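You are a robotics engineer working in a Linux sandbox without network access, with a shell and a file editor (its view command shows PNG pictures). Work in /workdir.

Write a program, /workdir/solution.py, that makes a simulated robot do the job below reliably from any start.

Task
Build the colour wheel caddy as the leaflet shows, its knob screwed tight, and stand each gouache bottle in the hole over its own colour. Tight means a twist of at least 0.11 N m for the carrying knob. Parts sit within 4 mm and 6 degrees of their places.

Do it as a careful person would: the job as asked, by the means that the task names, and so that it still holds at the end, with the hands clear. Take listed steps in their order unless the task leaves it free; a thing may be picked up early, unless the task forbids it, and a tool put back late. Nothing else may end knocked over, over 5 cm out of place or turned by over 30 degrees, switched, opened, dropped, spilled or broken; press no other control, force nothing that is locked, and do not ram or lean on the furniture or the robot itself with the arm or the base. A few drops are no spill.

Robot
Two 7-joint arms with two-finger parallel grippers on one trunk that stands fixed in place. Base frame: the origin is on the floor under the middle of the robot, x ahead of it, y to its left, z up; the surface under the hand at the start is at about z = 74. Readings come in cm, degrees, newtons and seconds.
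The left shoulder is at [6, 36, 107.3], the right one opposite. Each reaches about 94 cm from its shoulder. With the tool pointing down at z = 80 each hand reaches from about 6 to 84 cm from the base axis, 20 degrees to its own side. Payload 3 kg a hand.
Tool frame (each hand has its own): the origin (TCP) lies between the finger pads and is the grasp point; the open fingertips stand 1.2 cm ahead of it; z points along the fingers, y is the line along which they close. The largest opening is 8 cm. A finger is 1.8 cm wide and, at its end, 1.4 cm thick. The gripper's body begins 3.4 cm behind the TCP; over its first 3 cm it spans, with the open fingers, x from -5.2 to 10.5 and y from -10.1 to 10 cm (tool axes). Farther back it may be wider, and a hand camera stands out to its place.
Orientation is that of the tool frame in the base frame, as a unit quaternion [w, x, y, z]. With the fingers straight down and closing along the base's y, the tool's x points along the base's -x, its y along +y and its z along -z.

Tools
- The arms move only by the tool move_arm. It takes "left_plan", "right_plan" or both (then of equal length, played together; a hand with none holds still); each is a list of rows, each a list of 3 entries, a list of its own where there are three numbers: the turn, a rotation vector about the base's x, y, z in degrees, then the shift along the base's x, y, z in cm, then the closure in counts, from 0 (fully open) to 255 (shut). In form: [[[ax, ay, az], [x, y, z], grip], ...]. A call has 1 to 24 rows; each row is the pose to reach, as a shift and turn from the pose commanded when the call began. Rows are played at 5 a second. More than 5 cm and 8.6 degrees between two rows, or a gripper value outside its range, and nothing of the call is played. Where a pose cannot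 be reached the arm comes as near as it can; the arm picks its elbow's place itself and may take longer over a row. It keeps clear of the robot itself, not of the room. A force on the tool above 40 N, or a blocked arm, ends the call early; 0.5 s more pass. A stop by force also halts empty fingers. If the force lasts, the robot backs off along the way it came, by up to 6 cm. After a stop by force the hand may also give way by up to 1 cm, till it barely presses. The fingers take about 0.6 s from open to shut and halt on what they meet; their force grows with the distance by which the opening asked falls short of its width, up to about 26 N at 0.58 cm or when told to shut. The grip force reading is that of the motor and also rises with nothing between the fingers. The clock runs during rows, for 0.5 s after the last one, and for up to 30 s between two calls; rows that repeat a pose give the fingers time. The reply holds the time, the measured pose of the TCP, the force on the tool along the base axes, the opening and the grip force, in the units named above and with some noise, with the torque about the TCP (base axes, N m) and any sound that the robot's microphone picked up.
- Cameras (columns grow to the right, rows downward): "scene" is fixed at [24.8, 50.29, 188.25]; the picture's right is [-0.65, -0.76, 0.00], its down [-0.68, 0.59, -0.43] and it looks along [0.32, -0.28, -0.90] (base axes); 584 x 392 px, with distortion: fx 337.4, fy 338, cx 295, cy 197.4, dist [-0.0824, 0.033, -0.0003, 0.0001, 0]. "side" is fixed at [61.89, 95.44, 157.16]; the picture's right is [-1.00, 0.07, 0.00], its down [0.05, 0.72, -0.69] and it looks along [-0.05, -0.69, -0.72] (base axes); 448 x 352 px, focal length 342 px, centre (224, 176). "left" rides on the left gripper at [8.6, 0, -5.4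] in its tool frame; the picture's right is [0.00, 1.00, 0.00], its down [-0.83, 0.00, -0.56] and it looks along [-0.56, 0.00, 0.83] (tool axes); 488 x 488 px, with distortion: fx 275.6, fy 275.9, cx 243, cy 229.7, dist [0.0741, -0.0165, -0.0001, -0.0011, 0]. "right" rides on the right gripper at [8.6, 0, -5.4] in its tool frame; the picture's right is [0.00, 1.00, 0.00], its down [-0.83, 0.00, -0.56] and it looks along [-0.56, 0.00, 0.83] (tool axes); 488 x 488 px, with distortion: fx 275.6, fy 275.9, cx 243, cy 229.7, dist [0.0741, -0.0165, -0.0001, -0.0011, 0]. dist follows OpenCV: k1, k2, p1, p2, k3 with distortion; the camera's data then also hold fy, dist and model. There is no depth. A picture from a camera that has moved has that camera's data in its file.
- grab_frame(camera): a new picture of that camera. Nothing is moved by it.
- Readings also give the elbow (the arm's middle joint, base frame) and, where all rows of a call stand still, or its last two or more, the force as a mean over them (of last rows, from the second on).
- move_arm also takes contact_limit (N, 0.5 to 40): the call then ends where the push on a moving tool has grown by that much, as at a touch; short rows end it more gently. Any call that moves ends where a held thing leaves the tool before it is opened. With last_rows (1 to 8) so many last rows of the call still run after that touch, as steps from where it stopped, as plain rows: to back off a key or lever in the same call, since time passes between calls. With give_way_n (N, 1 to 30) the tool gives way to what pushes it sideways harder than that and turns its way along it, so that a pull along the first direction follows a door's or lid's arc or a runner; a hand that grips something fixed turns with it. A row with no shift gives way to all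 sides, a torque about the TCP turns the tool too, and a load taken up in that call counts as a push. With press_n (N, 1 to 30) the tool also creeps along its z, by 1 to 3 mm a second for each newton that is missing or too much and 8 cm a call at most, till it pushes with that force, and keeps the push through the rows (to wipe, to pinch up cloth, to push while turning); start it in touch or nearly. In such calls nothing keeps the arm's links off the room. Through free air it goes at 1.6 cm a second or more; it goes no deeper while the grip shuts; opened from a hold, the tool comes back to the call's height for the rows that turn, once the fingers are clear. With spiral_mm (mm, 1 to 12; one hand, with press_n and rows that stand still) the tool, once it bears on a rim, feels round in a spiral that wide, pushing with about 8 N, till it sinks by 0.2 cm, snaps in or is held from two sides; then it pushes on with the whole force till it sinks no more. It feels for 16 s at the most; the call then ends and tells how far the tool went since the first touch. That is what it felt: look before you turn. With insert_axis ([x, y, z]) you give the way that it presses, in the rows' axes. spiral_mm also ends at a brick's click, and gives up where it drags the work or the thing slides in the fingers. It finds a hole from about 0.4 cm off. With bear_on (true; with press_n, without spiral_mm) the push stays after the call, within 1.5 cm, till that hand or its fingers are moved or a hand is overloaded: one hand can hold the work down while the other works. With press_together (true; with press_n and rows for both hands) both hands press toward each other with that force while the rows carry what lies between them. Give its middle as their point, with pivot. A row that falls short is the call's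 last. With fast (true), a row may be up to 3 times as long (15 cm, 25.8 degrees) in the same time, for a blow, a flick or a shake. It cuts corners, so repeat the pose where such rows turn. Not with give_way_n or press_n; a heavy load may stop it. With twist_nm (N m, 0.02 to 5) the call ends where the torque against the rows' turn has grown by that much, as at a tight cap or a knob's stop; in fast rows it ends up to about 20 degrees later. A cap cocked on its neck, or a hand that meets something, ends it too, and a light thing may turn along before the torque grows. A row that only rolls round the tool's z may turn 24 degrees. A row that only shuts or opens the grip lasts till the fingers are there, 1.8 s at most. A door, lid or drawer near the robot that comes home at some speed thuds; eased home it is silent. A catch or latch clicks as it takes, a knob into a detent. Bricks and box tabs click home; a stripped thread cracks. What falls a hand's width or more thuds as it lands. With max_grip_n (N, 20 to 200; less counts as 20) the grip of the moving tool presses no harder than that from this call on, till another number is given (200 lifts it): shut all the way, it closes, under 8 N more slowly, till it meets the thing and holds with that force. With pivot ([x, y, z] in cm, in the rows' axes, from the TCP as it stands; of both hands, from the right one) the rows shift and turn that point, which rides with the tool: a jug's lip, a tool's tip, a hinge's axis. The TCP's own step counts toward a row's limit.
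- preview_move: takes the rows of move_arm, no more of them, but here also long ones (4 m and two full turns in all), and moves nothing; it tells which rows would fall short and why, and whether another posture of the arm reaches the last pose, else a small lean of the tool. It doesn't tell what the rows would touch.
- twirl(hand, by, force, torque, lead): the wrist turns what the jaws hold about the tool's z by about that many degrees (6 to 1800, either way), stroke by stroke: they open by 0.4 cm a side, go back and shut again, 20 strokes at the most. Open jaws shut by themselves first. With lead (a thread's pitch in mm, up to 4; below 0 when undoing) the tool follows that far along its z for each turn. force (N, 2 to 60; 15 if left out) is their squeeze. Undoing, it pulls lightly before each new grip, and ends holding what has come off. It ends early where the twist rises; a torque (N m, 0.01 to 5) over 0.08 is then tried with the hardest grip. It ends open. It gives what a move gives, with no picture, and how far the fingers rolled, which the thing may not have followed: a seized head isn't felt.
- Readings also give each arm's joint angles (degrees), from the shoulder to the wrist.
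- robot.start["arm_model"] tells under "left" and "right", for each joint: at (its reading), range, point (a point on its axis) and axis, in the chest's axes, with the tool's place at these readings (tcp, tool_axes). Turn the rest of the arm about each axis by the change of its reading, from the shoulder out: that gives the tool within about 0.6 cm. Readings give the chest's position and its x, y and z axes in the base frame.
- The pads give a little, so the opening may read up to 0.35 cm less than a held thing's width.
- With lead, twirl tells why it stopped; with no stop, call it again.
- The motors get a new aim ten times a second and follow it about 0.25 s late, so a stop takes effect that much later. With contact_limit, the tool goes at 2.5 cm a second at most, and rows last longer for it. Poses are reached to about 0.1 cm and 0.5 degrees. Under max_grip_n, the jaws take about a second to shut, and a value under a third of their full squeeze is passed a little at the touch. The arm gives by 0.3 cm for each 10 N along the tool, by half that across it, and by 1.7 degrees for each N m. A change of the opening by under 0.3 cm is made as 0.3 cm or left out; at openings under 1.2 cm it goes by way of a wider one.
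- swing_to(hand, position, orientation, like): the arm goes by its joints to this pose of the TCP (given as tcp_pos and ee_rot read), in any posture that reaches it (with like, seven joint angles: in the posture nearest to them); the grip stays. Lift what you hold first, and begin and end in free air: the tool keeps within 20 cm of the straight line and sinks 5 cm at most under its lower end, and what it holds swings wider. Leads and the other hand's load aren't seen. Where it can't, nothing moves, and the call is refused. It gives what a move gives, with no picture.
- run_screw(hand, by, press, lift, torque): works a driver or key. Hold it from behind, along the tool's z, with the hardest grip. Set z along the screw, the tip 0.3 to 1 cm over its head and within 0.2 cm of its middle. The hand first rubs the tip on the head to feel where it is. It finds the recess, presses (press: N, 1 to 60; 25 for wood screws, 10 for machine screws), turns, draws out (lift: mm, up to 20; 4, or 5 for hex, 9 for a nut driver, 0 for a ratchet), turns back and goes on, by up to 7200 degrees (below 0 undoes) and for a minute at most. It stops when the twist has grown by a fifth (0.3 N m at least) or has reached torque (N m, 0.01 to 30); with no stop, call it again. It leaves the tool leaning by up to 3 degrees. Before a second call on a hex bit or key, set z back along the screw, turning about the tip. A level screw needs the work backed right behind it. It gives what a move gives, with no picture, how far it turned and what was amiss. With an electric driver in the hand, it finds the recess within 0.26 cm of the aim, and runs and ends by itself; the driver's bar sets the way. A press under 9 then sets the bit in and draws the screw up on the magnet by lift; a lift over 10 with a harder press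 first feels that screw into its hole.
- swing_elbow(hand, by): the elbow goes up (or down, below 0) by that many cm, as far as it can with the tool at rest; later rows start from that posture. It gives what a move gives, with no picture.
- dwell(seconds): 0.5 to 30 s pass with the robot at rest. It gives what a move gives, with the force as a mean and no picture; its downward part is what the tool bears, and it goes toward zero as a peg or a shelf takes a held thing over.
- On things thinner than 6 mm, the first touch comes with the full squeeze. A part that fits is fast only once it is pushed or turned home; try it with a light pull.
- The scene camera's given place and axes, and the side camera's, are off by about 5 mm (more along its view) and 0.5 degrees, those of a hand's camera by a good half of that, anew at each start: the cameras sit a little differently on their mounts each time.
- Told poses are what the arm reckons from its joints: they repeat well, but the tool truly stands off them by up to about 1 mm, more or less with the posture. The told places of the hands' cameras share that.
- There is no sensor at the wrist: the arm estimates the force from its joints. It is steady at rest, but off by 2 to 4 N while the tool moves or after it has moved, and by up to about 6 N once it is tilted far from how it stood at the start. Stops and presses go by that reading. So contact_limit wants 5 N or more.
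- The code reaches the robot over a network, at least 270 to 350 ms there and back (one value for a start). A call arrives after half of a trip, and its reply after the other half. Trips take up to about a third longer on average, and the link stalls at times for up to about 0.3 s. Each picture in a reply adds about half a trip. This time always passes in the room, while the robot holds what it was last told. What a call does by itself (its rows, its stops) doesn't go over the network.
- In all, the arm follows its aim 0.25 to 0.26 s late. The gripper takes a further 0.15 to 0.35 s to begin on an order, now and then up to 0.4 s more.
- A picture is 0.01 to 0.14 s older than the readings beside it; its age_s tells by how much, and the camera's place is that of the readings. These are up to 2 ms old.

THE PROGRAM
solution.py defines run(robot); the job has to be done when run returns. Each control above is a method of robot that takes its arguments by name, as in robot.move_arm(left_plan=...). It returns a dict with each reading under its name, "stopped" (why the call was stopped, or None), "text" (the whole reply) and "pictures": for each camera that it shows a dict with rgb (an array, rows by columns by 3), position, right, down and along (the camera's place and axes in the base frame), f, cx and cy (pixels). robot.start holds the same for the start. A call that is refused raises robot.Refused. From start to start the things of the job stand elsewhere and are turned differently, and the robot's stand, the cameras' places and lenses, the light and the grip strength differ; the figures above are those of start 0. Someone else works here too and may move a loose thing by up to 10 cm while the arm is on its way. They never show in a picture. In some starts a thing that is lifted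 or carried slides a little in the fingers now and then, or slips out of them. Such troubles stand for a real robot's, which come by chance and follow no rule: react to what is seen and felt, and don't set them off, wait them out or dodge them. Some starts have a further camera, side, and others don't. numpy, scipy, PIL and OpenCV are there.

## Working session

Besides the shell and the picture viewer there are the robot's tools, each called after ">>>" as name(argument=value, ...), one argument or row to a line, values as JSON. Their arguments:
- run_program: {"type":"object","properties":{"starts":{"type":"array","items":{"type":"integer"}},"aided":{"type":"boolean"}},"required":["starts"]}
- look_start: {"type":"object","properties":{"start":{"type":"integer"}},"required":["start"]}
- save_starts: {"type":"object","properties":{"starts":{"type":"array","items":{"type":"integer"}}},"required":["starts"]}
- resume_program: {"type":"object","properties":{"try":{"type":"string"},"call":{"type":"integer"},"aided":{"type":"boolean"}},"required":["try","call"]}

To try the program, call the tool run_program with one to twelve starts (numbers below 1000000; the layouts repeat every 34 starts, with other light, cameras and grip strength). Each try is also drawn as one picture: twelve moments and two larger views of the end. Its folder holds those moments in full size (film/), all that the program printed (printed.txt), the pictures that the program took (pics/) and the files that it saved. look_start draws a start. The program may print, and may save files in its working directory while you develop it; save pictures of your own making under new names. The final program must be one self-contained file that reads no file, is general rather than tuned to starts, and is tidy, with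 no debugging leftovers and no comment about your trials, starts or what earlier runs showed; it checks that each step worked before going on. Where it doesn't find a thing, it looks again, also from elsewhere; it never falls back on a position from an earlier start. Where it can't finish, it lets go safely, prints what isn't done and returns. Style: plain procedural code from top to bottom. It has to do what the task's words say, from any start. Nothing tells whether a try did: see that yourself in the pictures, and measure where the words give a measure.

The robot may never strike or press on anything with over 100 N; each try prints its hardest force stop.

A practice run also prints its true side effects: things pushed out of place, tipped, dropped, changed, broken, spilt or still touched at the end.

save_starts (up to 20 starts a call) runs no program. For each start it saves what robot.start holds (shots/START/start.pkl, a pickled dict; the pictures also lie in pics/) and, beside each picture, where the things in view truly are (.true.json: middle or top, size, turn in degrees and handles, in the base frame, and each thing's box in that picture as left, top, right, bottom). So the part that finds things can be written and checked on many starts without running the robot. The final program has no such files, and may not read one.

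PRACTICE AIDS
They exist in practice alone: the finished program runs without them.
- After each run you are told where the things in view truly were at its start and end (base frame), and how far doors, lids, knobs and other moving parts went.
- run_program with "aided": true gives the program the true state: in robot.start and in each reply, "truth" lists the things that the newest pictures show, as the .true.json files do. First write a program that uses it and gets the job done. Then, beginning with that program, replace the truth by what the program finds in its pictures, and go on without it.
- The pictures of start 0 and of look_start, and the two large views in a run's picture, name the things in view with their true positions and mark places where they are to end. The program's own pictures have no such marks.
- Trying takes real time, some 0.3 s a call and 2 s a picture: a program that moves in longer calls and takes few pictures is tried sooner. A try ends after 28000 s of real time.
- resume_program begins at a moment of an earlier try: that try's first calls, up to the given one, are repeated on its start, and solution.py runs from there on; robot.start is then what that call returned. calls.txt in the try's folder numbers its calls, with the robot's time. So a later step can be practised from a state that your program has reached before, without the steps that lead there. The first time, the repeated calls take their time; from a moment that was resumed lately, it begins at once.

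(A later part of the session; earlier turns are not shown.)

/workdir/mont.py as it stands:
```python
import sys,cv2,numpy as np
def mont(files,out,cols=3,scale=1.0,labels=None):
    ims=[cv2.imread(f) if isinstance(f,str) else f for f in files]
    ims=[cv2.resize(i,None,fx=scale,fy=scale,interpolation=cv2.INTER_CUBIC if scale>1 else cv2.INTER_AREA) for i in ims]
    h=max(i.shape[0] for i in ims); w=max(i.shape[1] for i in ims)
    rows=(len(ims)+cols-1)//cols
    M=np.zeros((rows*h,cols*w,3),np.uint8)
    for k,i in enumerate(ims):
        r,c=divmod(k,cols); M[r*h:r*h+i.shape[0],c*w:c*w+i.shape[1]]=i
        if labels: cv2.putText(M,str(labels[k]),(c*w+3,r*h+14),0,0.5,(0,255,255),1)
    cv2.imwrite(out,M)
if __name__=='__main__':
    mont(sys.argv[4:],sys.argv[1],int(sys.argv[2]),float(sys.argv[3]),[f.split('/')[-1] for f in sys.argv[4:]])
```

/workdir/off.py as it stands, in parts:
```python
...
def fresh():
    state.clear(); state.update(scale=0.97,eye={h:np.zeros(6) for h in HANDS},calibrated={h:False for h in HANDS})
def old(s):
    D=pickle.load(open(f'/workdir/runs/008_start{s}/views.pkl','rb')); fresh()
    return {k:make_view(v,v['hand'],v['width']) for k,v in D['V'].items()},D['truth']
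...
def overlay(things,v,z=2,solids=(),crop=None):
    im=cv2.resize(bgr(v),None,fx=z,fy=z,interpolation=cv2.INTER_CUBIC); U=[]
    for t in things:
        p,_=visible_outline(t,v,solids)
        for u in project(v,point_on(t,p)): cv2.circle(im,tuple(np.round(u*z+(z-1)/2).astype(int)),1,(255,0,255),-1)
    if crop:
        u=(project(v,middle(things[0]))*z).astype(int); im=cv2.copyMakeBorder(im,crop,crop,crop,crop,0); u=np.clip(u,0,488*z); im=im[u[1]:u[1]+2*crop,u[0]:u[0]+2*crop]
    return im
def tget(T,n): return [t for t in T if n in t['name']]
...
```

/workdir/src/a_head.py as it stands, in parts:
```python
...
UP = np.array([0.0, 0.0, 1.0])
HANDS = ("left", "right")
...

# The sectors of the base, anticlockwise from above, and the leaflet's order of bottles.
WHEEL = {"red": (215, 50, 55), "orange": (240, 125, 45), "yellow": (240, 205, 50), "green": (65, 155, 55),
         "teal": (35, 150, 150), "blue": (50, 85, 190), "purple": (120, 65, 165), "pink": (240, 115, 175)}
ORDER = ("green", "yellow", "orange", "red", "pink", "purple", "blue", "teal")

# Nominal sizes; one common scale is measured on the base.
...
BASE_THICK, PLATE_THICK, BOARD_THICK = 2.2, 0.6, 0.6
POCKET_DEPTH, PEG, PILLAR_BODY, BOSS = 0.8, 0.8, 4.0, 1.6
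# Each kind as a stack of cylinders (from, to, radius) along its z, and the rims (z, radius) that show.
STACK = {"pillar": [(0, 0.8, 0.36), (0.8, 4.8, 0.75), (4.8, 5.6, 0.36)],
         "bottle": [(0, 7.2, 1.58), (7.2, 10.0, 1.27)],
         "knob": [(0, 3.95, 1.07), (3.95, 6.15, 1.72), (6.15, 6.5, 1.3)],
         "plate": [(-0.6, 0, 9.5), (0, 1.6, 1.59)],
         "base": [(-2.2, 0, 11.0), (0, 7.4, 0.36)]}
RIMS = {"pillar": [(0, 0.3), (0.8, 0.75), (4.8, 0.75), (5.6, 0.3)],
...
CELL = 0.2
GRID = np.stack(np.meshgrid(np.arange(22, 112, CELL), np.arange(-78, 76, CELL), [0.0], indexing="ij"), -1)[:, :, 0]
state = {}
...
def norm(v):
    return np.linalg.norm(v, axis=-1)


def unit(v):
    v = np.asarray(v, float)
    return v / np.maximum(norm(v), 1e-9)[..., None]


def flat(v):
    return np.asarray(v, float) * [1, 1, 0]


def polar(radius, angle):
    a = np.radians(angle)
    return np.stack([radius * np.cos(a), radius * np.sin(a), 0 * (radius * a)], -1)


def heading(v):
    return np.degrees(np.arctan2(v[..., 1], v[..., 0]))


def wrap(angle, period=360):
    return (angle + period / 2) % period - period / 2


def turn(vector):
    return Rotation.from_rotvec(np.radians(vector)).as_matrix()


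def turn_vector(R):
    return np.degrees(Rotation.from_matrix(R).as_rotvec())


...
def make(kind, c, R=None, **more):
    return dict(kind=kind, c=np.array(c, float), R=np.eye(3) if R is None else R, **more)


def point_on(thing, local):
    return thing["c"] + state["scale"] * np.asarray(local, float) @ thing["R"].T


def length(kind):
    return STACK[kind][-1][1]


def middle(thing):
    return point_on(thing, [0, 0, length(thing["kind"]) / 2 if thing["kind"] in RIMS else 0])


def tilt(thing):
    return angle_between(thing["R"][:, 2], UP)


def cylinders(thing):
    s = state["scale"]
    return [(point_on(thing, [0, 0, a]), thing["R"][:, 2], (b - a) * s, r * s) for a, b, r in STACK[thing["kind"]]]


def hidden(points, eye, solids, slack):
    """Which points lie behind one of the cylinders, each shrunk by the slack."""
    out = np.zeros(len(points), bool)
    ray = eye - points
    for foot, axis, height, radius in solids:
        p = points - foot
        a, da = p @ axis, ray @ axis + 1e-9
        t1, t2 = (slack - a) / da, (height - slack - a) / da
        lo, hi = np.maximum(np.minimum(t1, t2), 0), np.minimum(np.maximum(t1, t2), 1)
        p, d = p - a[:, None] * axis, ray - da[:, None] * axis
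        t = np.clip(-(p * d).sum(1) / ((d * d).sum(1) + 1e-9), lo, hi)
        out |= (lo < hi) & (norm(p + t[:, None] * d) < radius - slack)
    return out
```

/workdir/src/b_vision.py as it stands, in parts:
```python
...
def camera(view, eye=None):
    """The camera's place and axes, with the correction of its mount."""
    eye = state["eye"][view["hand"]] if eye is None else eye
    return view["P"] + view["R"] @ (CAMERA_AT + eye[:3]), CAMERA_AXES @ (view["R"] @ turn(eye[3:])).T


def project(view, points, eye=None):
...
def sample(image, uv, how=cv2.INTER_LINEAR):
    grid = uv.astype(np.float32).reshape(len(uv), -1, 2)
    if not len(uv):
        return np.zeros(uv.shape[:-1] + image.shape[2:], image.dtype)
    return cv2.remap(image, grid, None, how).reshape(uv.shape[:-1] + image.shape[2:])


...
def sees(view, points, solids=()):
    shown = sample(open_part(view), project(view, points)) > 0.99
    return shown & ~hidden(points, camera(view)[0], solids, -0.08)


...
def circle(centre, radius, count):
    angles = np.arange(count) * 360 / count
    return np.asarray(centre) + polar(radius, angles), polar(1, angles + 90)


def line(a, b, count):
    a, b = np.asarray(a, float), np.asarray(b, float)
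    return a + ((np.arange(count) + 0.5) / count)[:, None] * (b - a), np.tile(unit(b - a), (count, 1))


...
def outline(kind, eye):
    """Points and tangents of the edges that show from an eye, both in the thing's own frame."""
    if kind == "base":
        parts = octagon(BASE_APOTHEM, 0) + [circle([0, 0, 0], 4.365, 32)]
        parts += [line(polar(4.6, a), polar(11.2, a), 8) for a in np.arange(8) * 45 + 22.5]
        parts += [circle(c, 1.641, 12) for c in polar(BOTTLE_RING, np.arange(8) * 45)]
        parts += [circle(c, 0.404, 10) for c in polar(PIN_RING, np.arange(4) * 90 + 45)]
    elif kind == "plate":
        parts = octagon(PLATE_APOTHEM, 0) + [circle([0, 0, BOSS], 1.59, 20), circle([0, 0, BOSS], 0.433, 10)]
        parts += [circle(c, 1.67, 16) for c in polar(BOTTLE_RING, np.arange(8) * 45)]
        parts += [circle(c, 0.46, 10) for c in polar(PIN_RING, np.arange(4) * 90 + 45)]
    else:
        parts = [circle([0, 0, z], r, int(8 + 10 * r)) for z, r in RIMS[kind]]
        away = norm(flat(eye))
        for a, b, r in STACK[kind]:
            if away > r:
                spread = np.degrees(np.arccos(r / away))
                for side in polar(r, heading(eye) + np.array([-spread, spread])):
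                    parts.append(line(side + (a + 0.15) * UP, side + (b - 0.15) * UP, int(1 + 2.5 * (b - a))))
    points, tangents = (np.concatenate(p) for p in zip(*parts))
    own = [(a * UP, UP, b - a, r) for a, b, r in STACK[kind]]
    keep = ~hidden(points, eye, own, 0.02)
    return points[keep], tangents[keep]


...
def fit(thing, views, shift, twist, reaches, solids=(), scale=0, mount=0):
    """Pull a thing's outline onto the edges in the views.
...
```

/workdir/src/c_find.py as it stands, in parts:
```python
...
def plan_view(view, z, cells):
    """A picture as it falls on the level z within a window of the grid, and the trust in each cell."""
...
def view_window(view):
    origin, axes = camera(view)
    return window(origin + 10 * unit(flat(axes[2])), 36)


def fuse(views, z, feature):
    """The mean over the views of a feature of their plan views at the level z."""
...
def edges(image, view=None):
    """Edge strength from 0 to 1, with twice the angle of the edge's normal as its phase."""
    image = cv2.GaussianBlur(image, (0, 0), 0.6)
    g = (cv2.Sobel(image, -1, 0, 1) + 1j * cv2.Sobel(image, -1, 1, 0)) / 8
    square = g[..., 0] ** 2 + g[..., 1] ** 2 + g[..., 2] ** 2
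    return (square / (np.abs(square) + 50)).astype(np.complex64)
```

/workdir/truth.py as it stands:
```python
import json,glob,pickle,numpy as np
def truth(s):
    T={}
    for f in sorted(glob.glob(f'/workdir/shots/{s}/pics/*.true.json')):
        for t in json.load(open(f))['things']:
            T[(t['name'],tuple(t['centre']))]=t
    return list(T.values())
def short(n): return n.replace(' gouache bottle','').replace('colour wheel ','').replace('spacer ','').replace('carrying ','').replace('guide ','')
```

```bash
cd /workdir; python3 - <<'E'
s=open('src/a_head.py').read()
s=s.replace('''# The sectors of the base, anticlockwise from above, and the leaflet's order of bottles.
WHEEL = {"red": (215, 50, 55), "orange": (240, 125, 45), "yellow": (240, 205, 50), "green": (65, 155, 55),
         "teal": (35, 150, 150), "blue": (50, 85, 190), "purple": (120, 65, 165), "pink": (240, 115, 175)}
ORDER = ("green", "yellow", "orange", "red", "pink", "purple", "blue", "teal")
''','''# The hues of the base's sectors, anticlockwise from above, and the leaflet's two steps of bottles.
HUE = {"red": 3, "orange": 24, "yellow": 50, "green": 117, "teal": 185, "blue": 228, "purple": 263, "pink": 326}
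BOTTLE_STEPS = (("green", "yellow", "orange", "red"), ("pink", "purple", "blue", "teal"))
''')
s=s.replace('''         "base": [(-2.2, 0, 11.0), (0, 7.4, 0.36)]}''','''         "base": [(-2.2, 0, 11.0), (0, 7.4, 0.36)],
         "board": [], "leaflet": []}''')
s=s.replace('''# Each kind as a stack''','''BOARD_HALF, LEAFLET_HALF, LEAFLET_TALL, LEAFLET_LEAN, DESK_HEIGHT = (17.0, 40.0), 21.0, 29.7, 20.0, 74.0
# Each kind as a stack''')
open('src/a_head.py','w').write(s)
s=open('src/b_vision.py').read()
s=s.replace('''    else:
        parts = [circle([0, 0, z], r''','''    elif kind == "board":
        corners = np.array([[1, 1, 0], [-1, 1, 0], [-1, -1, 0], [1, -1, 0], [1, 1, 0]]) * [*BOARD_HALF, 0]
        parts = [line(a, b, int(norm(b - a))) for a, b in zip(corners, corners[1:])]
    elif kind == "leaflet":
        corners = np.array([[0, 1, 1], [0, 1, 0], [0, -1, 0], [0, -1, 1]]) * [0, LEAFLET_HALF, LEAFLET_TALL]
        parts = [line(a, b, 40) for a, b in zip(corners / state["scale"], corners[1:] / state["scale"])]
    else:
        parts = [circle([0, 0, z], r''')
open('src/b_vision.py','w').write(s)
E
cat >> src/c_find.py <<'E'

def hue_of(rgb, hand):
    """Hue, saturation and value, with the camera's colour cast taken out."""
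    balanced = (rgb / state["white"][hand]).astype(np.float32)
    return np.moveaxis(cv2.cvtColor(balanced.reshape(len(rgb), -1, 3), cv2.COLOR_RGB2HSV).reshape(rgb.shape), -1, 0)


def ramp(x, lo, hi):
    return np.clip((x - lo) / (hi - lo), 0, 1)


def likeness(rgb, hand, paint):
    """From 0 to 1, how much pixels look like a paint, the white of a label or the knob's navy."""
    hue, saturation, value = hue_of(rgb, hand)
    if paint == "white":
        return ramp(saturation, 0.4, 0.25)
    if paint == "navy":
        return ramp(value, 0.55, 0.4) * ramp(np.abs(wrap(hue - 245)), 75, 45) * ramp(saturation, 0.66, 0.56)
    off = np.abs(wrap(hue - HUE[paint]))
    if HUE[paint] < 60:
        return ramp(off, 18, 10) * ramp(saturation, 0.58, 0.72)
    return ramp(off, 28, 16) * ramp(saturation, 0.3, 0.45)


def respond(field, points, weights):
    """At each cell, the weighted sum of a field over offsets; complex fields match by phase."""
    cells = np.round(points[:, :2] / CELL).astype(int)
    half = np.abs(cells).max()
    kernel = np.zeros((2 * half + 1, 2 * half + 1), np.complex64)
    np.add.at(kernel, tuple((cells + half).T), weights)
    parts = [(field.real, kernel.real)] + [(field.imag, kernel.imag)] * np.iscomplexobj(field)
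    return sum(cv2.filter2D(np.float32(f), -1, np.float32(k), borderType=cv2.BORDER_CONSTANT) for f, k in parts)


def edge_response(field, points, tangents):
    return respond(field, points, -np.exp(2j * np.radians(heading(tangents))) / len(points))


def patch(x0, x1, y0, y1):
    return np.array([(x, y, 0) for x in np.arange(x0, x1, CELL) for y in np.arange(y0, y1, CELL)])


def peaks(response, yaws, count, apart, allowed=True):
    """The best places of a response over some yaws, as (value, place, yaw)."""
    best, best_yaw = np.full(GRID.shape[:2], -9.0), np.zeros(GRID.shape[:2])
    for yaw in yaws:
        value = response(turn([0, 0, yaw]))
        best_yaw[value > best] = yaw
        best = np.maximum(best, value)
    best, found = np.where(allowed, best, -9.0), []
    for _ in range(count):
        i, j = np.unravel_index(best.argmax(), best.shape)
        found.append((best[i, j], GRID[i, j], best_yaw[i, j]))
        cv2.circle(best, (int(j), int(i)), int(apart / CELL), -9.0, -1)
    return found


def nearest_views(views, point, count):
    views = [v for v in views if sees(v, point + polar(2, np.arange(4) * 90.0)).sum() > 1]
    return sorted(views, key=lambda v: norm(camera(v)[0] - point))[:count]


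def best_fit(seeds, views, *how, **more):
    return max((fit(seed, views, *how, **more) for seed in seeds), key=lambda t: t["score"])


def seen_colours(views, points, solids=()):
    """For each view its hand and the colours of those points that it shows."""
    return [(v["hand"], sample(v["image"], project(v, points))[sees(v, points, solids)]) for v in views]


def mean_likeness(colours, paint):
    values = [likeness(rgb, hand, paint) for hand, rgb in colours if len(rgb)]
    return np.concatenate(values).mean() if values else 0.0


# ---------------------------------------------------------------- finding the base and the furniture

def find_base(views):
    def wheel_phase(image, view):
        hue, saturation, _ = hue_of(image, view["hand"])
        sector = np.interp(hue, [*HUE.values(), HUE["red"] + 360], np.arange(9), left=0)
        return (ramp(saturation, 0.25, 0.5) * np.exp(2j * np.pi * sector / 8)).astype(np.complex64)

    z = state["desk"] + BOARD_THICK + BASE_THICK
    field, ring = fuse(views, z, wheel_phase), patch(-10, 10, -10, 10)
    ring = ring[(norm(ring) > 4.5) & (norm(ring) < 10)]
    phase = np.exp(1j * np.radians(heading(ring))) / len(ring)
    _, place, yaw = peaks(lambda R: respond(field, ring @ R.T, phase), np.arange(0, 360, 9), 1, 1)[0]
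    views = nearest_views(views, place + z * UP, 6)
    if not views:
        return None
    seeds = [make("base", place + z * UP, turn([0, 0, yaw + more])) for more in (-12, 0, 12)]
    base = best_fit(seeds, views, 2, [0, 0, 10], (14, 10, 6, 4, 3))
    spots = [seen_colours(views, point_on(base, polar(9.4, 45 * k + np.array([-10.0, 0, 10])))) for k in range(8)]
    match = [np.mean([mean_likeness(spots[(k + n) % 8], paint) for k, paint in enumerate(HUE)]) for n in range(8)]
    return dict(base, R=turn([0, 0, 45 * np.argmax(match)]) @ base["R"]) if max(match) > 0.5 else None


def calibrate(hand, views, base, first):
    """Find the mount of a hand's camera and its colour cast from pictures of the base."""
    base = fit(base, views, 2, [0, 0, 5], (10, 6, 4, 2, 1.5, 1.5), scale=0.05 * first, mount=[0.5] * 3 + [0.6] * 3)
    state["calibrated"][hand] = True
    disc = seen_colours(views, point_on(base, polar(2, np.arange(16) * 22.5)))
    state["white"][hand] = np.percentile(np.concatenate([rgb for _, rgb in disc]), 65, axis=0)
    return base


def find_furniture(views):
    """The board, the leaflet behind it, and the ends of the desk as seen from the board."""
    z = state["desk"] + BOARD_THICK
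    field = fuse(views, z - BOARD_THICK / 2, edges)
    wide = cv2.GaussianBlur(field.real, (0, 0), 1.5) + 1j * cv2.GaussianBlur(field.imag, (0, 0), 1.5)
    points, tangents = outline("board", 100 * UP)
    _, place, yaw = peaks(lambda R: edge_response(wide, state["scale"] * points @ R.T, tangents @ R.T),
                          np.arange(-16, 16.1, 0.8), 1, 1)[0]
    board = fit(make("board", place + z * UP, turn([0, 0, yaw])), views, [1, 1, 0], [0, 0, 1], (6, 4, 3))
    state["board"] = board
    R, local = board["R"], (GRID - board["c"]) @ board["R"]
    foot, ends = line([0, -LEAFLET_HALF, 0], [0, LEAFLET_HALF, 0], 100), patch(-0.2, 0.3, -27, 27)
    ends, face = ends[np.abs(ends[:, 1]) > LEAFLET_HALF + 0.5], patch(0, 6, -LEAFLET_HALF, LEAFLET_HALF)
    response = (edge_response(wide, foot[0] @ R.T, foot[1] @ R.T) - 0.5 * respond(np.abs(wide), ends @ R.T, 1 / len(ends))
                + respond(np.abs(wide), face @ R.T, 1 / len(face)) - respond(np.abs(wide), -face @ R.T, 0.3 / len(face)))
    _, place, _ = peaks(lambda R: response, [0], 1, 1, local[..., 0] > state["scale"] * BOARD_HALF[0] + 0.8)[0]
    leaflet = make("leaflet", place + state["desk"] * UP, R @ turn([0, LEAFLET_LEAN, 0]))
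    state["leaflet"] = fit(leaflet, views, [1, 2, 0], [0, 3, 1], (12, 8, 4, 2))
    across = (-field * np.exp(-2j * np.radians(heading(R[:, 0])))).real
    offset = np.round(local[..., 1] / 0.5).astype(int)
    near = np.abs(local[..., 0] + 8) < 25
    limits = []
    for side in (-1, 1):
        rows = near & (side * local[..., 1] > BOARD_HALF[1] + 8)
        profile = np.bincount(side * offset[rows], across[rows], 200) / (50 * 0.5 / CELL ** 2)
        clear = np.flatnonzero(profile > 0.35)
        limits.append(side * 0.5 * (clear[0] if len(clear) else side * offset[rows].max()))
    state["desk ends"] = limits

E
cat >> off.py <<'E'
def start_state():
    state.update(desk=74.0,white={h:np.array([215.,195,170]) for h in HANDS})
def boot(V):
    start_state(); vs=[v for k,v in V.items() if k!='up']
    b=find_base(vs)
    for h in HANDS: b=calibrate(h,[v for v in vs if v['hand']==h],b,h=='left')
    state['desk']=b['c'][2]-2.2*state['scale']-.6
    vs=[v for k,v in V.items() if k[0] in 'LR']
    find_furniture(vs); return vs,b
E
cat > t5.py <<'E'
from off import *
ims=[]
for s in (0,7,11,16,19,28):
    V,T=old(s); t0=time.time(); vs,b=boot(V); t=tget(T,'base')[0]
    B=state['board'];L=state['leaflet']
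    print(s,'%.1fs'%(time.time()-t0),b['c']-t['centre'],'%.0f'%wrap(heading(b['R'][:,0])-t['yaw']),'%.2f'%b['score'],'desk %.2f %.2f'%(state['desk'],t['foot_top_z'][0]-.6),'board',B['c'],'%.1f %.2f'%(heading(B['R'][:,0]),B['score']),'leaf',(L['c']-B['c'])@B['R'],turn_vector(B['R'].T@L['R']),'%.2f'%L['score'],state['desk ends'])
    ims+=[overlay([B,L],V[k],1) for k in('L2','up')]
mont(ims,'v/a.png',4,1)
E
python3 t5.py
```

```text
0 3.0s [-0.05  0.04 -2.59] 90 0.96 desk 74.01 74.00 board [64.7  18.82 74.61] 6.4 0.63 leaf [20.86  1.14 -0.6 ] [ 0.24 22.08  0.01] 0.63 [np.float64(-65.5), np.float64(61.0)]
7 2.6s [ 0.01 -0.06 -2.6 ] 90 0.98 desk 73.84 73.90 board [66.16 10.07 74.44] 5.5 0.72 leaf [19.89  0.01 -0.6 ] [ 0.24 22.9   0.27] 0.62 [np.float64(-65.5), np.float64(61.5)]
11 2.7s [ 0.01 -0.08 -2.53] 90 0.96 desk 74.07 74.00 board [66.52 -1.66 74.67] 4.2 0.67 leaf [20.01  1.6  -0.6 ] [-0.12 23.44  2.15] 0.64 [np.float64(-48.0), np.float64(61.5)]
16 2.6s [ 0.01  0.   -2.37] 89 0.97 desk 73.17 73.20 board [71.82  1.36 73.77] -1.9 0.59 leaf [19.71  8.85 -0.6 ] [ 0.44 22.02 -2.91] 0.56 [np.float64(-65.5), np.float64(61.5)]
19 2.6s [-0.    0.01 -2.8 ] 90 0.96 desk 73.00 73.20 board [67.43 14.83 73.6 ] 2.5 0.58 leaf [19.86 -0.01 -0.6 ] [ 0.08 22.01  0.04] 0.55 [np.float64(-65.5), np.float64(62.5)]
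28 2.5s [ 0.1   0.04 -2.58] 90 0.96 desk 73.75 73.80 board [67.35 -5.03 74.35] -4.9 0.53 leaf [20.14 -0.01 -0.6 ] [-0.32 24.41 -0.34] 0.53 [np.float64(-48.0), np.float64(61.5)]
```

View /workdir/v/a.png

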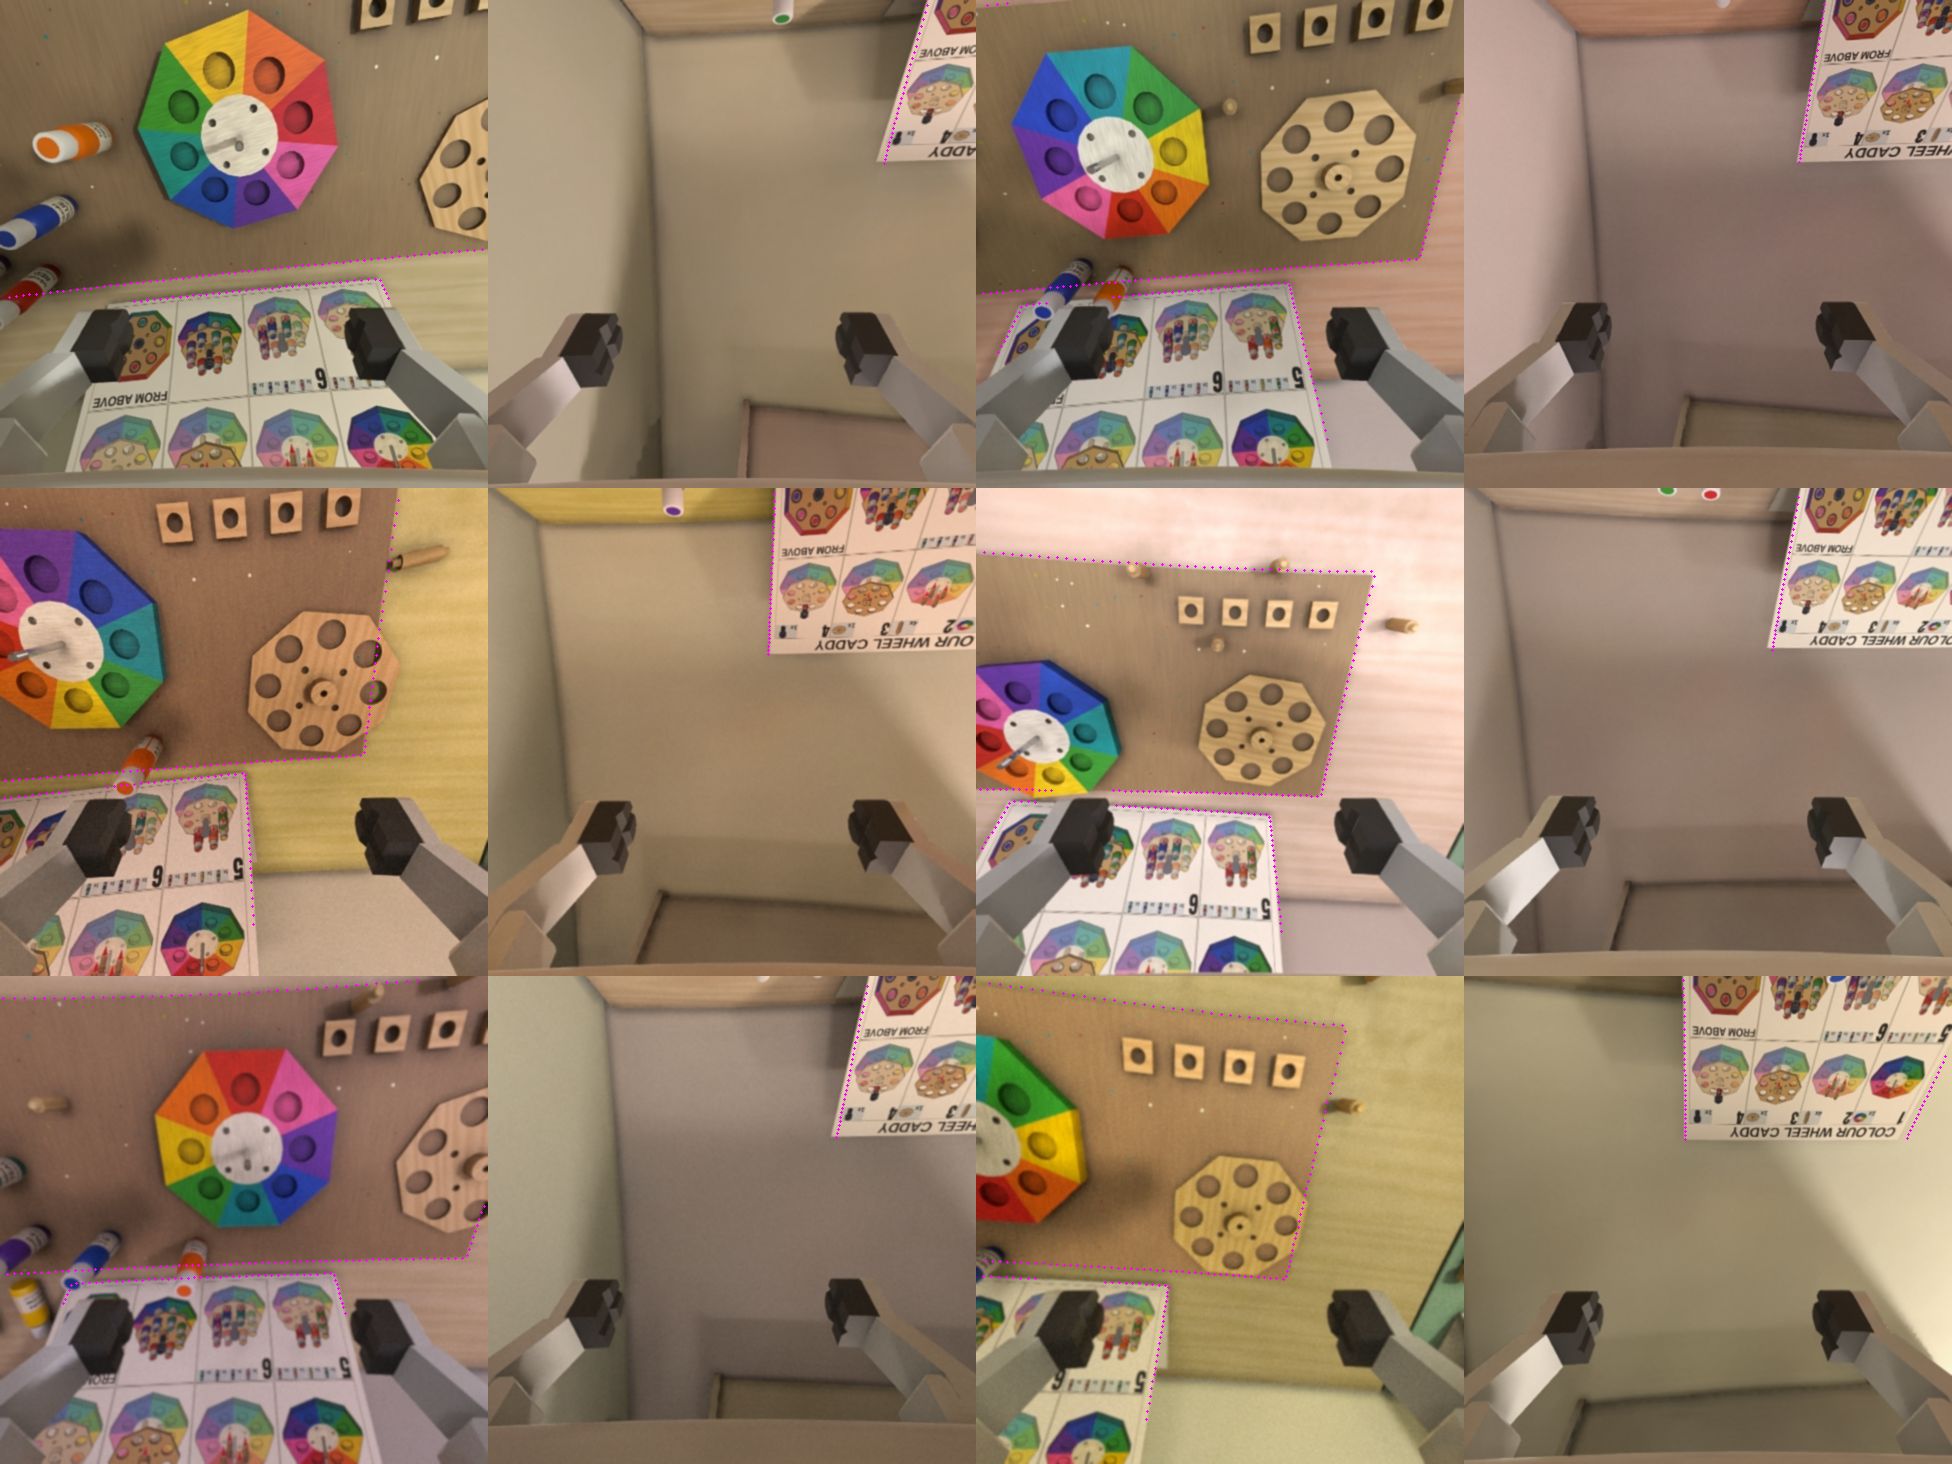

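```bash
cd /workdir; python3 - <<'E'
s=open('src/a_head.py').read()
s=s.replace("29.7, 20.0, 74.0","29.7, 22.5, 74.0")
s=s.replace('''def tilt(thing):''','''def lying(kind, centre, yaw, rise=0):
    R = turn([0, 0, yaw]) @ turn([0, 90 - rise, 0])
    return make(kind, centre - state["scale"] * length(kind) / 2 * R[:, 2], R)


def tilt(thing):''')
s=s.replace('''def hidden(''','''def solids_of(things, but=None):
    return [c for t in things if t is not but for c in cylinders(t)]


def cylinder_distance(points, foot, axis, height, radius):
    p = points - foot
    a = p @ axis
    out = np.sqrt(np.maximum((p * p).sum(-1) - a * a, 0)) - radius
    a = np.abs(a - height / 2) - height / 2
    return np.hypot(np.maximum(a, 0), np.maximum(out, 0)) + np.minimum(np.maximum(a, out), 0)


def box_distance(points, centre, R, half):
    d = np.abs((points - centre) @ R) - half
    return norm(np.maximum(d, 0)) + np.minimum(d.max(-1), 0)


def hidden(''')
open('src/a_head.py','w').write(s)
s=open('src/c_find.py').read()
i=s.index('    across = (-field')
s=s[:i]+'''    across = np.float32((-field * np.exp(-2j * np.radians(heading(R[:, 0])))).real)
    offsets, ends = np.arange(BOARD_HALF[1] + 8, 75, 0.25), []
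    for side in (-1, 1):
        lines = board["c"] + np.arange(-35, 15)[:, None, None] * R[:, 0] + side * offsets[:, None] * R[:, 1]
        strength = np.percentile(on_grid(cv2.dilate(across, np.ones((3, 3))), lines), 45, axis=0)
        ends.append(side * offsets[np.argmax(np.r_[strength[:-1], 1] > 0.4)])
    state["desk ends"] = ends


def on_grid(field, points):
    return sample(field, (points[..., :2] - GRID[0, 0, :2])[..., ::-1] / CELL)


def ground(points):
    """The height of the desk or the board under some points."""
    local = np.abs((points - state["board"]["c"]) @ state["board"]["R"])
    return state["desk"] + BOARD_THICK * (local[..., :2] < state["scale"] * np.array(BOARD_HALF)).all(-1)


def leaflet_distance(points):
    leaflet = state["leaflet"]
    half = np.array([10, LEAFLET_HALF, LEAFLET_TALL / 2 + 3])
    return box_distance(points, leaflet["c"] + leaflet["R"] @ [10, 0, LEAFLET_TALL / 2 - 3], leaflet["R"], half)


def free_cells(things, gap):
    """The cells of the desk that the leaflet and the known things leave free."""
    points = GRID[::2, ::2] + (state["desk"] + 1) * UP
    across = (points - state["board"]["c"]) @ state["board"]["R"][:, 1]
    free = (across > state["desk ends"][0] + 1) & (across < state["desk ends"][1] - 1) & (leaflet_distance(points) > 0.6)
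    for foot, axis, height, radius in solids_of(things):
        free &= cylinder_distance(points - (points[..., 2:] - (foot + axis * height / 2)[2]) * UP, foot, axis, height, radius) > gap
    return cv2.resize(np.uint8(free), GRID.shape[1::-1], interpolation=cv2.INTER_NEAREST) > 0


# ---------------------------------------------------------------- finding the loose things

def refine(seed, views, things, slack=0.6):
    """Fit a loose thing from a seed; one that stands upright keeps standing."""
    views = nearest_views(views, middle(seed), 6)
    if not views:
        return dict(seed, score=0.0, seen=0)
    twist = [1, 1, 5] if seed["kind"] == "plate" else 0 if abs(seed["R"][2, 2]) > 0.999 else 8
    reach = slack * views[0]["f"][0] / norm(camera(views[0])[0] - middle(seed))
    reaches = [r for r in (reach, 0.7 * reach, 0.45 * reach, 0.25 * reach) if r > 2.5] + [2.5, 2, 2]
    return fit(seed, views, slack, twist, reaches, solids_of(things))


def side_colours(thing, views, things, lo, hi):
    """The colours on the near side of a round thing between two heights along its axis."""
    found = []
    for view in nearest_views(views, middle(thing), 6):
        facing = heading((camera(view)[0] - thing["c"]) @ thing["R"])
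        radius = max(r for a, b, r in STACK[thing["kind"]] if a <= lo < b)
        local = (polar(radius, facing + np.array([-40.0, -20, 20, 40])) + np.linspace(lo, hi, 4)[:, None, None] * UP).reshape(-1, 3)
        keep = ~hidden(local, (camera(view)[0] - thing["c"]) @ thing["R"], [(a * UP, UP, b - a, r) for a, b, r in STACK[thing["kind"]]], 0.02)
        found += seen_colours([view], point_on(thing, local[keep]), solids_of(things))
    return found


def find_plate(views, things):
    z = state["desk"] + BOARD_THICK + PLATE_THICK
    field = fuse(views, z, edges)
    points, tangents = outline("plate", 100 * UP)
    spots = peaks(lambda R: edge_response(field, state["scale"] * points @ R.T, tangents @ R.T),
                  np.arange(0, 90, 3), 3, 5, free_cells(things, 5))
    seeds = [make("plate", place + z * UP, turn([0, 0, yaw + more])) for _, place, yaw in spots for more in (0, 45)]
    plate = max((refine(seed, views, things) for seed in seeds), key=lambda t: t["score"])
    return [plate] if plate["score"] > 0.55 else []


def find_standing_bottles(views, things):
    points, tangents = (np.concatenate(p) for p in zip(circle([0, 0, 0], 1.27, 40), circle([0, 0, 0], 0.89, 28)))
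    floor, found = ground(GRID), []
    response = sum((floor == z) * edge_response(fuse(views, z + length("bottle") * state["scale"], edges),
                                                state["scale"] * points, tangents) for z in np.unique(floor))
    for value, place, _ in peaks(lambda R: response, [0], 14, 2.5, free_cells(things, 1)):
        bottle = refine(make("bottle", place + ground(place) * UP), views, things + found, 0.4)
        cap = mean_likeness(side_colours(bottle, views, things + found, 8.3, 9.5), "white")
        if DEBUG: print('   sb', place[:2], '%.2f %.2f %.2f' % (value, bottle['score'], cap))
        if value > 0.25 and bottle["score"] > 0.4 and cap > 0.5:
            found.append(bottle)
    return found


def find_lying_bottle(views, things, paint):
    z = state["desk"] + 2.6
    field, scale = fuse(views, z, lambda image, view: np.float32(likeness(image, view["hand"], paint))), state["scale"]
    zones = [(patch(-4.9, -3.9, -1.2, 1.3), 1), (patch(-0.6, 2.2, -1.2, 1.3), 0.7), (patch(-3.5, -1.2, -1, 1.1), -0.7),
             (patch(-6.6, -5.8, -1.2, 1.3), -0.5), (patch(-5, 2, 2.2, 2.8), -0.4), (patch(-5, 2, -2.7, -2.1), -0.4)]
    points = scale * np.concatenate([p for p, _ in zones])
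    weights = np.concatenate([np.full(len(p), w / len(p)) for p, w in zones])
    best = dict(merit=0)
    for value, place, yaw in peaks(lambda R: respond(field, points @ R.T, weights), np.arange(0, 360, 12), 4, 3, free_cells(things, 0.5)):
        if value < 0.25:
            break
        seeds = [lying("bottle", place + (ground(place) + 1.58 * scale + 5 * np.sin(np.radians(rise))) * UP, yaw + more, rise)
                 for more, rise in ((0, 0), (-15, 5), (15, 5), (0, 14))]
        for bottle in (refine(seed, views, things, 0.9) for seed in seeds):
            foot = mean_likeness(side_colours(bottle, views, things, 0.3, 0.9), paint)
            label = mean_likeness(side_colours(bottle, views, things, 1.4, 3.6), "white")
            body = mean_likeness(side_colours(bottle, views, things, 4.6, 6.8), paint)
            merit = bottle["score"] * foot * min(label / 0.6, 1) * (1 + body)
            if DEBUG > 1: print('   lb', paint, place[:2], yaw, '%.2f sc %.2f foot %.2f label %.2f body %.2f merit %.2f' % (value, bottle['score'], foot, label, body, merit), middle(bottle), tilt(bottle).round())
            if merit > best["merit"]:
                best = dict(bottle, merit=merit)
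    return [best] if best["merit"] > 0.25 else []


def find_knob(views, things):
    scale, seeds, allowed = state["scale"], [], free_cells(things, 0.5)
    disc = patch(-1.2, 1.3, -1.2, 1.3)
    for height in (2.2, 5.5):
        field = fuse(views, state["desk"] + height, lambda image, view: np.float32(likeness(image, view["hand"], "navy")))
        blurred = cv2.GaussianBlur(field, (0, 0), 1.2 / CELL)
        for value, place, _ in peaks(lambda R: blurred, [0], 2, 5, allowed):
            foot = place + ground(place) * UP
            if DEBUG: print('   kn', height, place[:2], '%.2f' % value)
            if value > 0.25 and height < 3:
                seeds += [lying("knob", foot + 1.5 * scale * UP - polar(0.9, yaw), yaw, 10) for yaw in np.arange(0, 360, 30.0)]
            elif value > 0.25:
                seeds += [make("knob", foot), make("knob", foot + length("knob") * scale * UP, turn([180, 0, 0]))]
    best = dict(merit=0)
    for knob in (refine(seed, views, things, 0.9) for seed in seeds):
        merit = knob["score"] * mean_likeness(side_colours(knob, views, things, 0.4, 2) + side_colours(knob, views, things, 4.3, 5.8), "navy")
        if merit > best["merit"]:
            best = dict(knob, merit=merit)
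    return [best] if best["merit"] > 0.3 else []


def find_pillars(views, things):
    """Whatever looks like a pillar, standing or lying, the likeliest first."""
    scale, allowed = state["scale"], free_cells(things, 0.7)
    sides, trust = np.zeros((2,) + GRID.shape[:2], np.float32), np.full(GRID.shape[:2], 0.1)
    for view in views:
        cells = view_window(view)
        points = GRID[cells] + (state["desk"] + 3) * UP
        across = np.cross(UP, unit(flat(points - camera(view)[0])))
        levels = [plan_view(view, state["desk"] + z, cells) for z in (1.9, 2.7, 3.5, 4.3)]
        weight = np.min([w for _, w in levels], axis=0)
        strength = np.zeros(GRID.shape[:2], np.float32)
        strength[cells] = (np.mean([edges(image) for image, _ in levels], axis=0) * np.exp(-2j * np.radians(heading(across)))).real
        for k, side in enumerate((-1, 1)):
            sides[k][cells] += weight * on_grid(strength, points + side * 0.75 * scale * across)
        trust[cells] += weight
    standing = (sides.min(0) + sides.mean(0)) / 2 / trust
    seeds = [dict(make("pillar", place + ground(place) * UP), value=value) for value, place, _ in peaks(lambda R: standing, [0], 12, 1.5, allowed)]
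    field = fuse(views, state["desk"] + 1.1, edges)
    shape = lying("pillar", np.zeros(3), 0)
    points, tangents = outline("pillar", 100 * UP @ shape["R"])
    points, tangents = point_on(shape, points), tangents @ shape["R"].T
    spots = peaks(lambda R: edge_response(field, points @ R.T, tangents @ R.T), np.arange(0, 180, 10), 12, 2.5, allowed)
    seeds += [dict(lying("pillar", place + (ground(place) + 0.75 * scale) * UP, yaw), value=value) for value, place, yaw in spots]
    return sorted((refine(seed, views, things, 0.4) for seed in seeds), key=lambda t: -t["score"])

'''
s='DEBUG = 0\n'+s
open('src/c_find.py','w').write(s)
E
cat >> off.py <<'E'
def err(t,T):
    c=[x for x in T if t['kind'] in x['name']]; m=middle(t)+(.5*UP if t['kind']=='plate' else 0)
    x=min(c,key=lambda x:norm(m-x['centre'])); e=m-x['centre']
    return '%s e%s tilt %.0f/%d sc %.2f'%(short(x['name']),e,tilt(t),x['tilt'],t['score']) if norm(e)<2 else 'FALSE %s tilt %.0f sc %.2f'%(m,tilt(t),t['score'])
E
cat > t6.py <<'E'
from off import *
import off
for s in map(int,sys.argv[1:]):
    V,T=old(s); vs,b=boot(V); th=[b]; print('==',s,np.array(state['desk ends']))
    def run(f,*a):
        t0=time.time(); r=f(vs,th,*a); print(f.__name__,*a,'%.1fs'%(time.time()-t0))
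        for t in r[:9]: print('    ',err(t,T),*('%s %.2f'%(k,t[k]) for k in('merit','value') if k in t))
        return r
    th+=run(find_plate); off.DEBUG=0
    th+=run(find_standing_bottles); off.DEBUG=0
    for t in tget(T,'bottle'):
        if t['tilt']>5: th+=run(find_lying_bottle,t['name'].split()[0])
    th+=run(find_knob)
    run(find_pillars)
E
python3 t6.py 0 7 19
```

```text
== 0 [-65.    74.75]
find_plate 1.0s
     plate e[-0.08  0.   -0.01] tilt 0/0 sc 0.95
find_standing_bottles 0.6s
     orange e[-0.    0.04 -0.02] tilt 0/0 sc 0.77
     yellow e[ 0.    0.04 -0.04] tilt 0/0 sc 0.77
     purple e[ 0.    0.06 -0.01] tilt 0/0 sc 0.80
     blue e[-0.04 -0.   -0.02] tilt 0/0 sc 0.79
     red e[-0.07  0.07  0.02] tilt 0/0 sc 0.79
     green e[-0.05 -0.02  0.01] tilt 0/0 sc 0.80
find_lying_bottle teal 1.6s
     teal e[-0.01  0.06 -0.1 ] tilt 91/90 sc 0.75 merit 1.48
find_lying_bottle pink 1.7s
     pink e[-0.04  0.05 -0.16] tilt 86/84 sc 0.58 merit 0.79Traceback (most recent call last):
  File "/workdir/t6.py", line 13, in <module>
    th+=run(find_knob)
        ~~~^^^^^^^^^^^
  File "/workdir/t6.py", line 6, in run
    t0=time.time(); r=f(vs,th,*a); print(f.__name__,*a,'%.1fs'%(time.time()-t0))
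                      ~^^^^^^^^^^
  File "/workdir/src/c_find.py", line 297, in find_knob
    merit = knob["score"] * mean_likeness(side_colours(knob, views, things, 0.4, 2) + side_colours(knob, views, things, 4.3, 5.8), "navy")
                                          ~~~~~~~~~~~~^^^^^^^^^^^^^^^^^^^^^^^^^^^^^
  File "/workdir/src/c_find.py", line 229, in side_colours
    found += seen_colours([view], point_on(thing, local[keep]), solids_of(things))
             ~~~~~~~~~~~~^^^^^^^^^^^^^^^^^^^^^^^^^^^^^^^^^^^^^^^^^^^^^^^^^^^^^^^^^
  File "/workdir/src/c_find.py", line 115, in seen_colours
    return [(v["hand"], sample(v["image"], project(v, points))[sees(v, points, solids)]) for v in views]
                        ~~~~~~^^^^^^^^^^^^^^^^^^^^^^^^^^^^^^^^
  File "/workdir/src/b_vision.py", line 33, in sample
    grid = uv.astype(np.float32).reshape(len(uv), -1, 2)
ValueError: cannot reshape array of size 0 into shape (0,newaxis,2)
```

```bash
cd /workdir; python3 - <<'E'
s=open('src/b_vision.py').read()
s=s.replace('''    grid = uv.astype(np.float32).reshape(len(uv), -1, 2)
    if not len(uv):
        return np.zeros(uv.shape[:-1] + image.shape[2:], image.dtype)
''','''    if not len(uv):
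        return np.zeros(uv.shape[:-1] + image.shape[2:], image.dtype)
    grid = uv.astype(np.float32).reshape(len(uv), -1, 2)
''')
open('src/b_vision.py','w').write(s)
E
sed -i 's/for t in r\[:9\]/for t in (r[:7] if f is not find_standing_bottles else [t for t in r if "FALSE" in err(t,T)])/; s/print(f.__name__,\*a,/print(f.__name__,len(r),*a,/' t6.py; python3 t6.py 0 7 11 16 19 28
```

```text
== 0 [-65.    74.75]
find_plate 1 1.1s
     plate e[-0.08  0.   -0.01] tilt 0/0 sc 0.95
find_standing_bottles 6 0.6s
find_lying_bottle 1 teal 1.8s
     teal e[-0.01  0.06 -0.1 ] tilt 91/90 sc 0.75 merit 1.48
find_lying_bottle 1 pink 1.9s
     pink e[-0.04  0.05 -0.16] tilt 86/84 sc 0.58 merit 0.79
find_knob 1 1.2s
     knob e[ 0.    0.1  -0.02] tilt 81/81 sc 0.79 merit 0.76
find_pillars 24 1.5s
     pillar e[-0.08  0.01  0.02] tilt 0/0 sc 0.84 value 0.71
     pillar e[-0.07 -0.33 -0.01] tilt 0/0 sc 0.58 value 0.67
     FALSE [ 66.74 -39.02  74.72] tilt 90 sc 0.48 value 0.37
     pillar e[ 0.02  0.01 -0.16] tilt 89/90 sc 0.42 value 0.29
     FALSE [32.67 33.12 74.76] tilt 89 sc 0.40 value 0.28
     FALSE [35.84 52.36 76.8 ] tilt 0 sc 0.36 value 0.73
     FALSE [ 69.18 -33.57  74.84] tilt 90 sc 0.36 value 0.28
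== 7 [-65.25  61.25]
find_plate 1 1.2s
     plate e[-0.03  0.01 -0.  ] tilt 0/0 sc 0.95
find_standing_bottles 6 0.6s
find_lying_bottle 1 green 1.8s
     green e[ 0.   -0.03 -0.09] tilt 90/90 sc 0.78 merit 1.36
find_lying_bottle 1 purple 1.7s
     purple e[-0.01 -0.08 -0.06] tilt 71/71 sc 0.71 merit 1.37
find_knob 1 1.1s
     knob e[ 0.03 -0.04 -0.06] tilt 73/72 sc 0.81 merit 0.76
find_pillars 24 1.5s
     pillar e[-0.03 -0.01 -0.04] tilt 0/0 sc 0.83 value 0.55
     pillar e[-0.02  0.04 -0.05] tilt 0/0 sc 0.78 value 0.61
     FALSE [ 66.58 -49.14  76.55] tilt 0 sc 0.48 value 0.51
     FALSE [ 79.8  -33.93  74.59] tilt 91 sc 0.45 value 0.27
     FALSE [ 81.76 -39.87  76.55] tilt 0 sc 0.45 value 0.55
     pillar e[-0.27 -1.08 -0.05] tilt 0/0 sc 0.43 value 0.72
     FALSE [ 67.69 -49.97  76.56] tilt 0 sc 0.42 value 0.59
== 11 [-74.75  61.25]
find_plate 1 1.2s
     plate e[-0.04 -0.1   0.08] tilt 0/0 sc 0.96
find_standing_bottles 7 0.6s
find_lying_bottle 1 red 1.4s
     red e[-0.   -0.09 -0.04] tilt 82/81 sc 0.78 merit 1.48
find_knob 1 0.7s
     knob e[-0.16  0.17 -0.06] tilt 78/81 sc 0.49 merit 0.37
find_pillars 24 1.3s
     pillar e[-0.03 -0.09  0.11] tilt 0/0 sc 0.86 value 0.65
     pillar e[ 0.01 -0.12  0.05] tilt 0/0 sc 0.82 value 0.54
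     FALSE [ 71.91 -55.64  76.84] tilt 0 sc 0.46 value 0.69
     FALSE [ 81.75 -56.59  74.78] tilt 91 sc 0.46 value 0.35
     FALSE [ 70.6  -56.3   76.92] tilt 0 sc 0.44 value 0.53
     FALSE [ 72.68 -56.87  76.87] tilt 0 sc 0.41 value 0.64
     FALSE [ 68.34 -53.64  74.88] tilt 89 sc 0.40 value 0.29
== 16 [-65.25  61.25]
find_plate 1 1.0s
     plate e[ 0.02 -0.04  0.01] tilt 0/0 sc 0.93
find_standing_bottles 8 0.6s
find_knob 1 1.4s
     knob e[ 0.05 -0.12 -0.03] tilt 81/81 sc 0.74 merit 0.71
find_pillars 24 1.3s
     pillar e[ 0.01  0.04 -0.04] tilt 0/0 sc 0.79 value 0.61
     pillar e[0.03 0.02 0.03] tilt 0/0 sc 0.78 value 0.59
     FALSE [ 71.29 -55.96  73.83] tilt 88 sc 0.46 value 0.29
     FALSE [ 80.52 -43.2   74.05] tilt 91 sc 0.46 value 0.32
     FALSE [ 65.34 -56.44  73.88] tilt 90 sc 0.44 value 0.34
     FALSE [ 77.25 -55.78  75.8 ] tilt 0 sc 0.42 value 0.60
     FALSE [ 76.37 -54.65  75.81] tilt 0 sc 0.42 value 0.66
== 19 [-65.25  74.75]
find_plate 1 1.1s
     plate e[ 0.02 -0.03 -0.09] tilt 0/0 sc 0.88
find_standing_bottles 5 0.6s
find_lying_bottle 1 red 1.5s
     red e[-0.12 -0.05 -0.03] tilt 90/90 sc 0.72 merit 0.73
find_lying_bottle 1 yellow 1.6s
     yellow e[-0.11 -0.05 -0.02] tilt 90/90 sc 0.75 merit 1.07
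find_lying_bottle 1 green 1.8s
     green e[-0.08 -0.08 -0.06] tilt 82/83 sc 0.55 merit 0.79
find_knob 1 1.1s
     knob e[-0.04 -0.1  -0.09] tilt 79/80 sc 0.81 merit 0.80
find_pillars 24 1.6s
     FALSE [ 66.64 -43.48  73.74] tilt 91 sc 0.39 value 0.31
     FALSE [ 70.68 -42.88  75.75] tilt 0 sc 0.37 value 0.42
     FALSE [54.18 32.71 74.5 ] tilt 86 sc 0.35 value 0.27
     FALSE [ 65.83 -48.76  73.53] tilt 87 sc 0.34 value 0.28
     FALSE [ 73.21 -37.94  75.93] tilt 0 sc 0.34 value 0.43
     FALSE [ 74.22 -39.95  75.81] tilt 0 sc 0.32 value 0.44
     FALSE [53.76 44.18 74.22] tilt 93 sc 0.31 value 0.31
== 28 [-74.75  61.25]
find_plate 1 1.1s
     plate e[0.16 0.05 0.13] tilt 0/0 sc 0.87
find_standing_bottles 7 0.6s
     FALSE [ 63.4  -47.92  78.61] tilt 0 sc 0.42
find_lying_bottle 1 green 1.1s
     green e[ 0.08  0.   -0.  ] tilt 91/90 sc 0.69 merit 1.38
find_lying_bottle 1 pink 1.2s
     pink e[ 0.14  0.02 -0.54] tilt 89/81 sc 0.62 merit 1.20
find_knob 1 1.0s
     knob e[ 0.06 -0.07 -0.  ] tilt 81/81 sc 0.75 merit 0.74
find_pillars 24 1.2s
     pillar e[ 0.06  0.03 -0.03] tilt 0/0 sc 0.75 value 0.57
     pillar e[0.13 0.02 0.09] tilt 0/0 sc 0.71 value 0.63
     FALSE [ 58.26 -62.36  74.5 ] tilt 90 sc 0.60 value 0.38
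     FALSE [ 61.86 -64.78  74.56] tilt 91 sc 0.50 value 0.34
     FALSE [ 57.05 -63.15  76.52] tilt 0 sc 0.46 value 0.56
     FALSE [ 70.47 -49.81  76.55] tilt 0 sc 0.41 value 0.57
     FALSE [ 74.24 -57.43  76.55] tilt 0 sc 0.41 value 0.54
```

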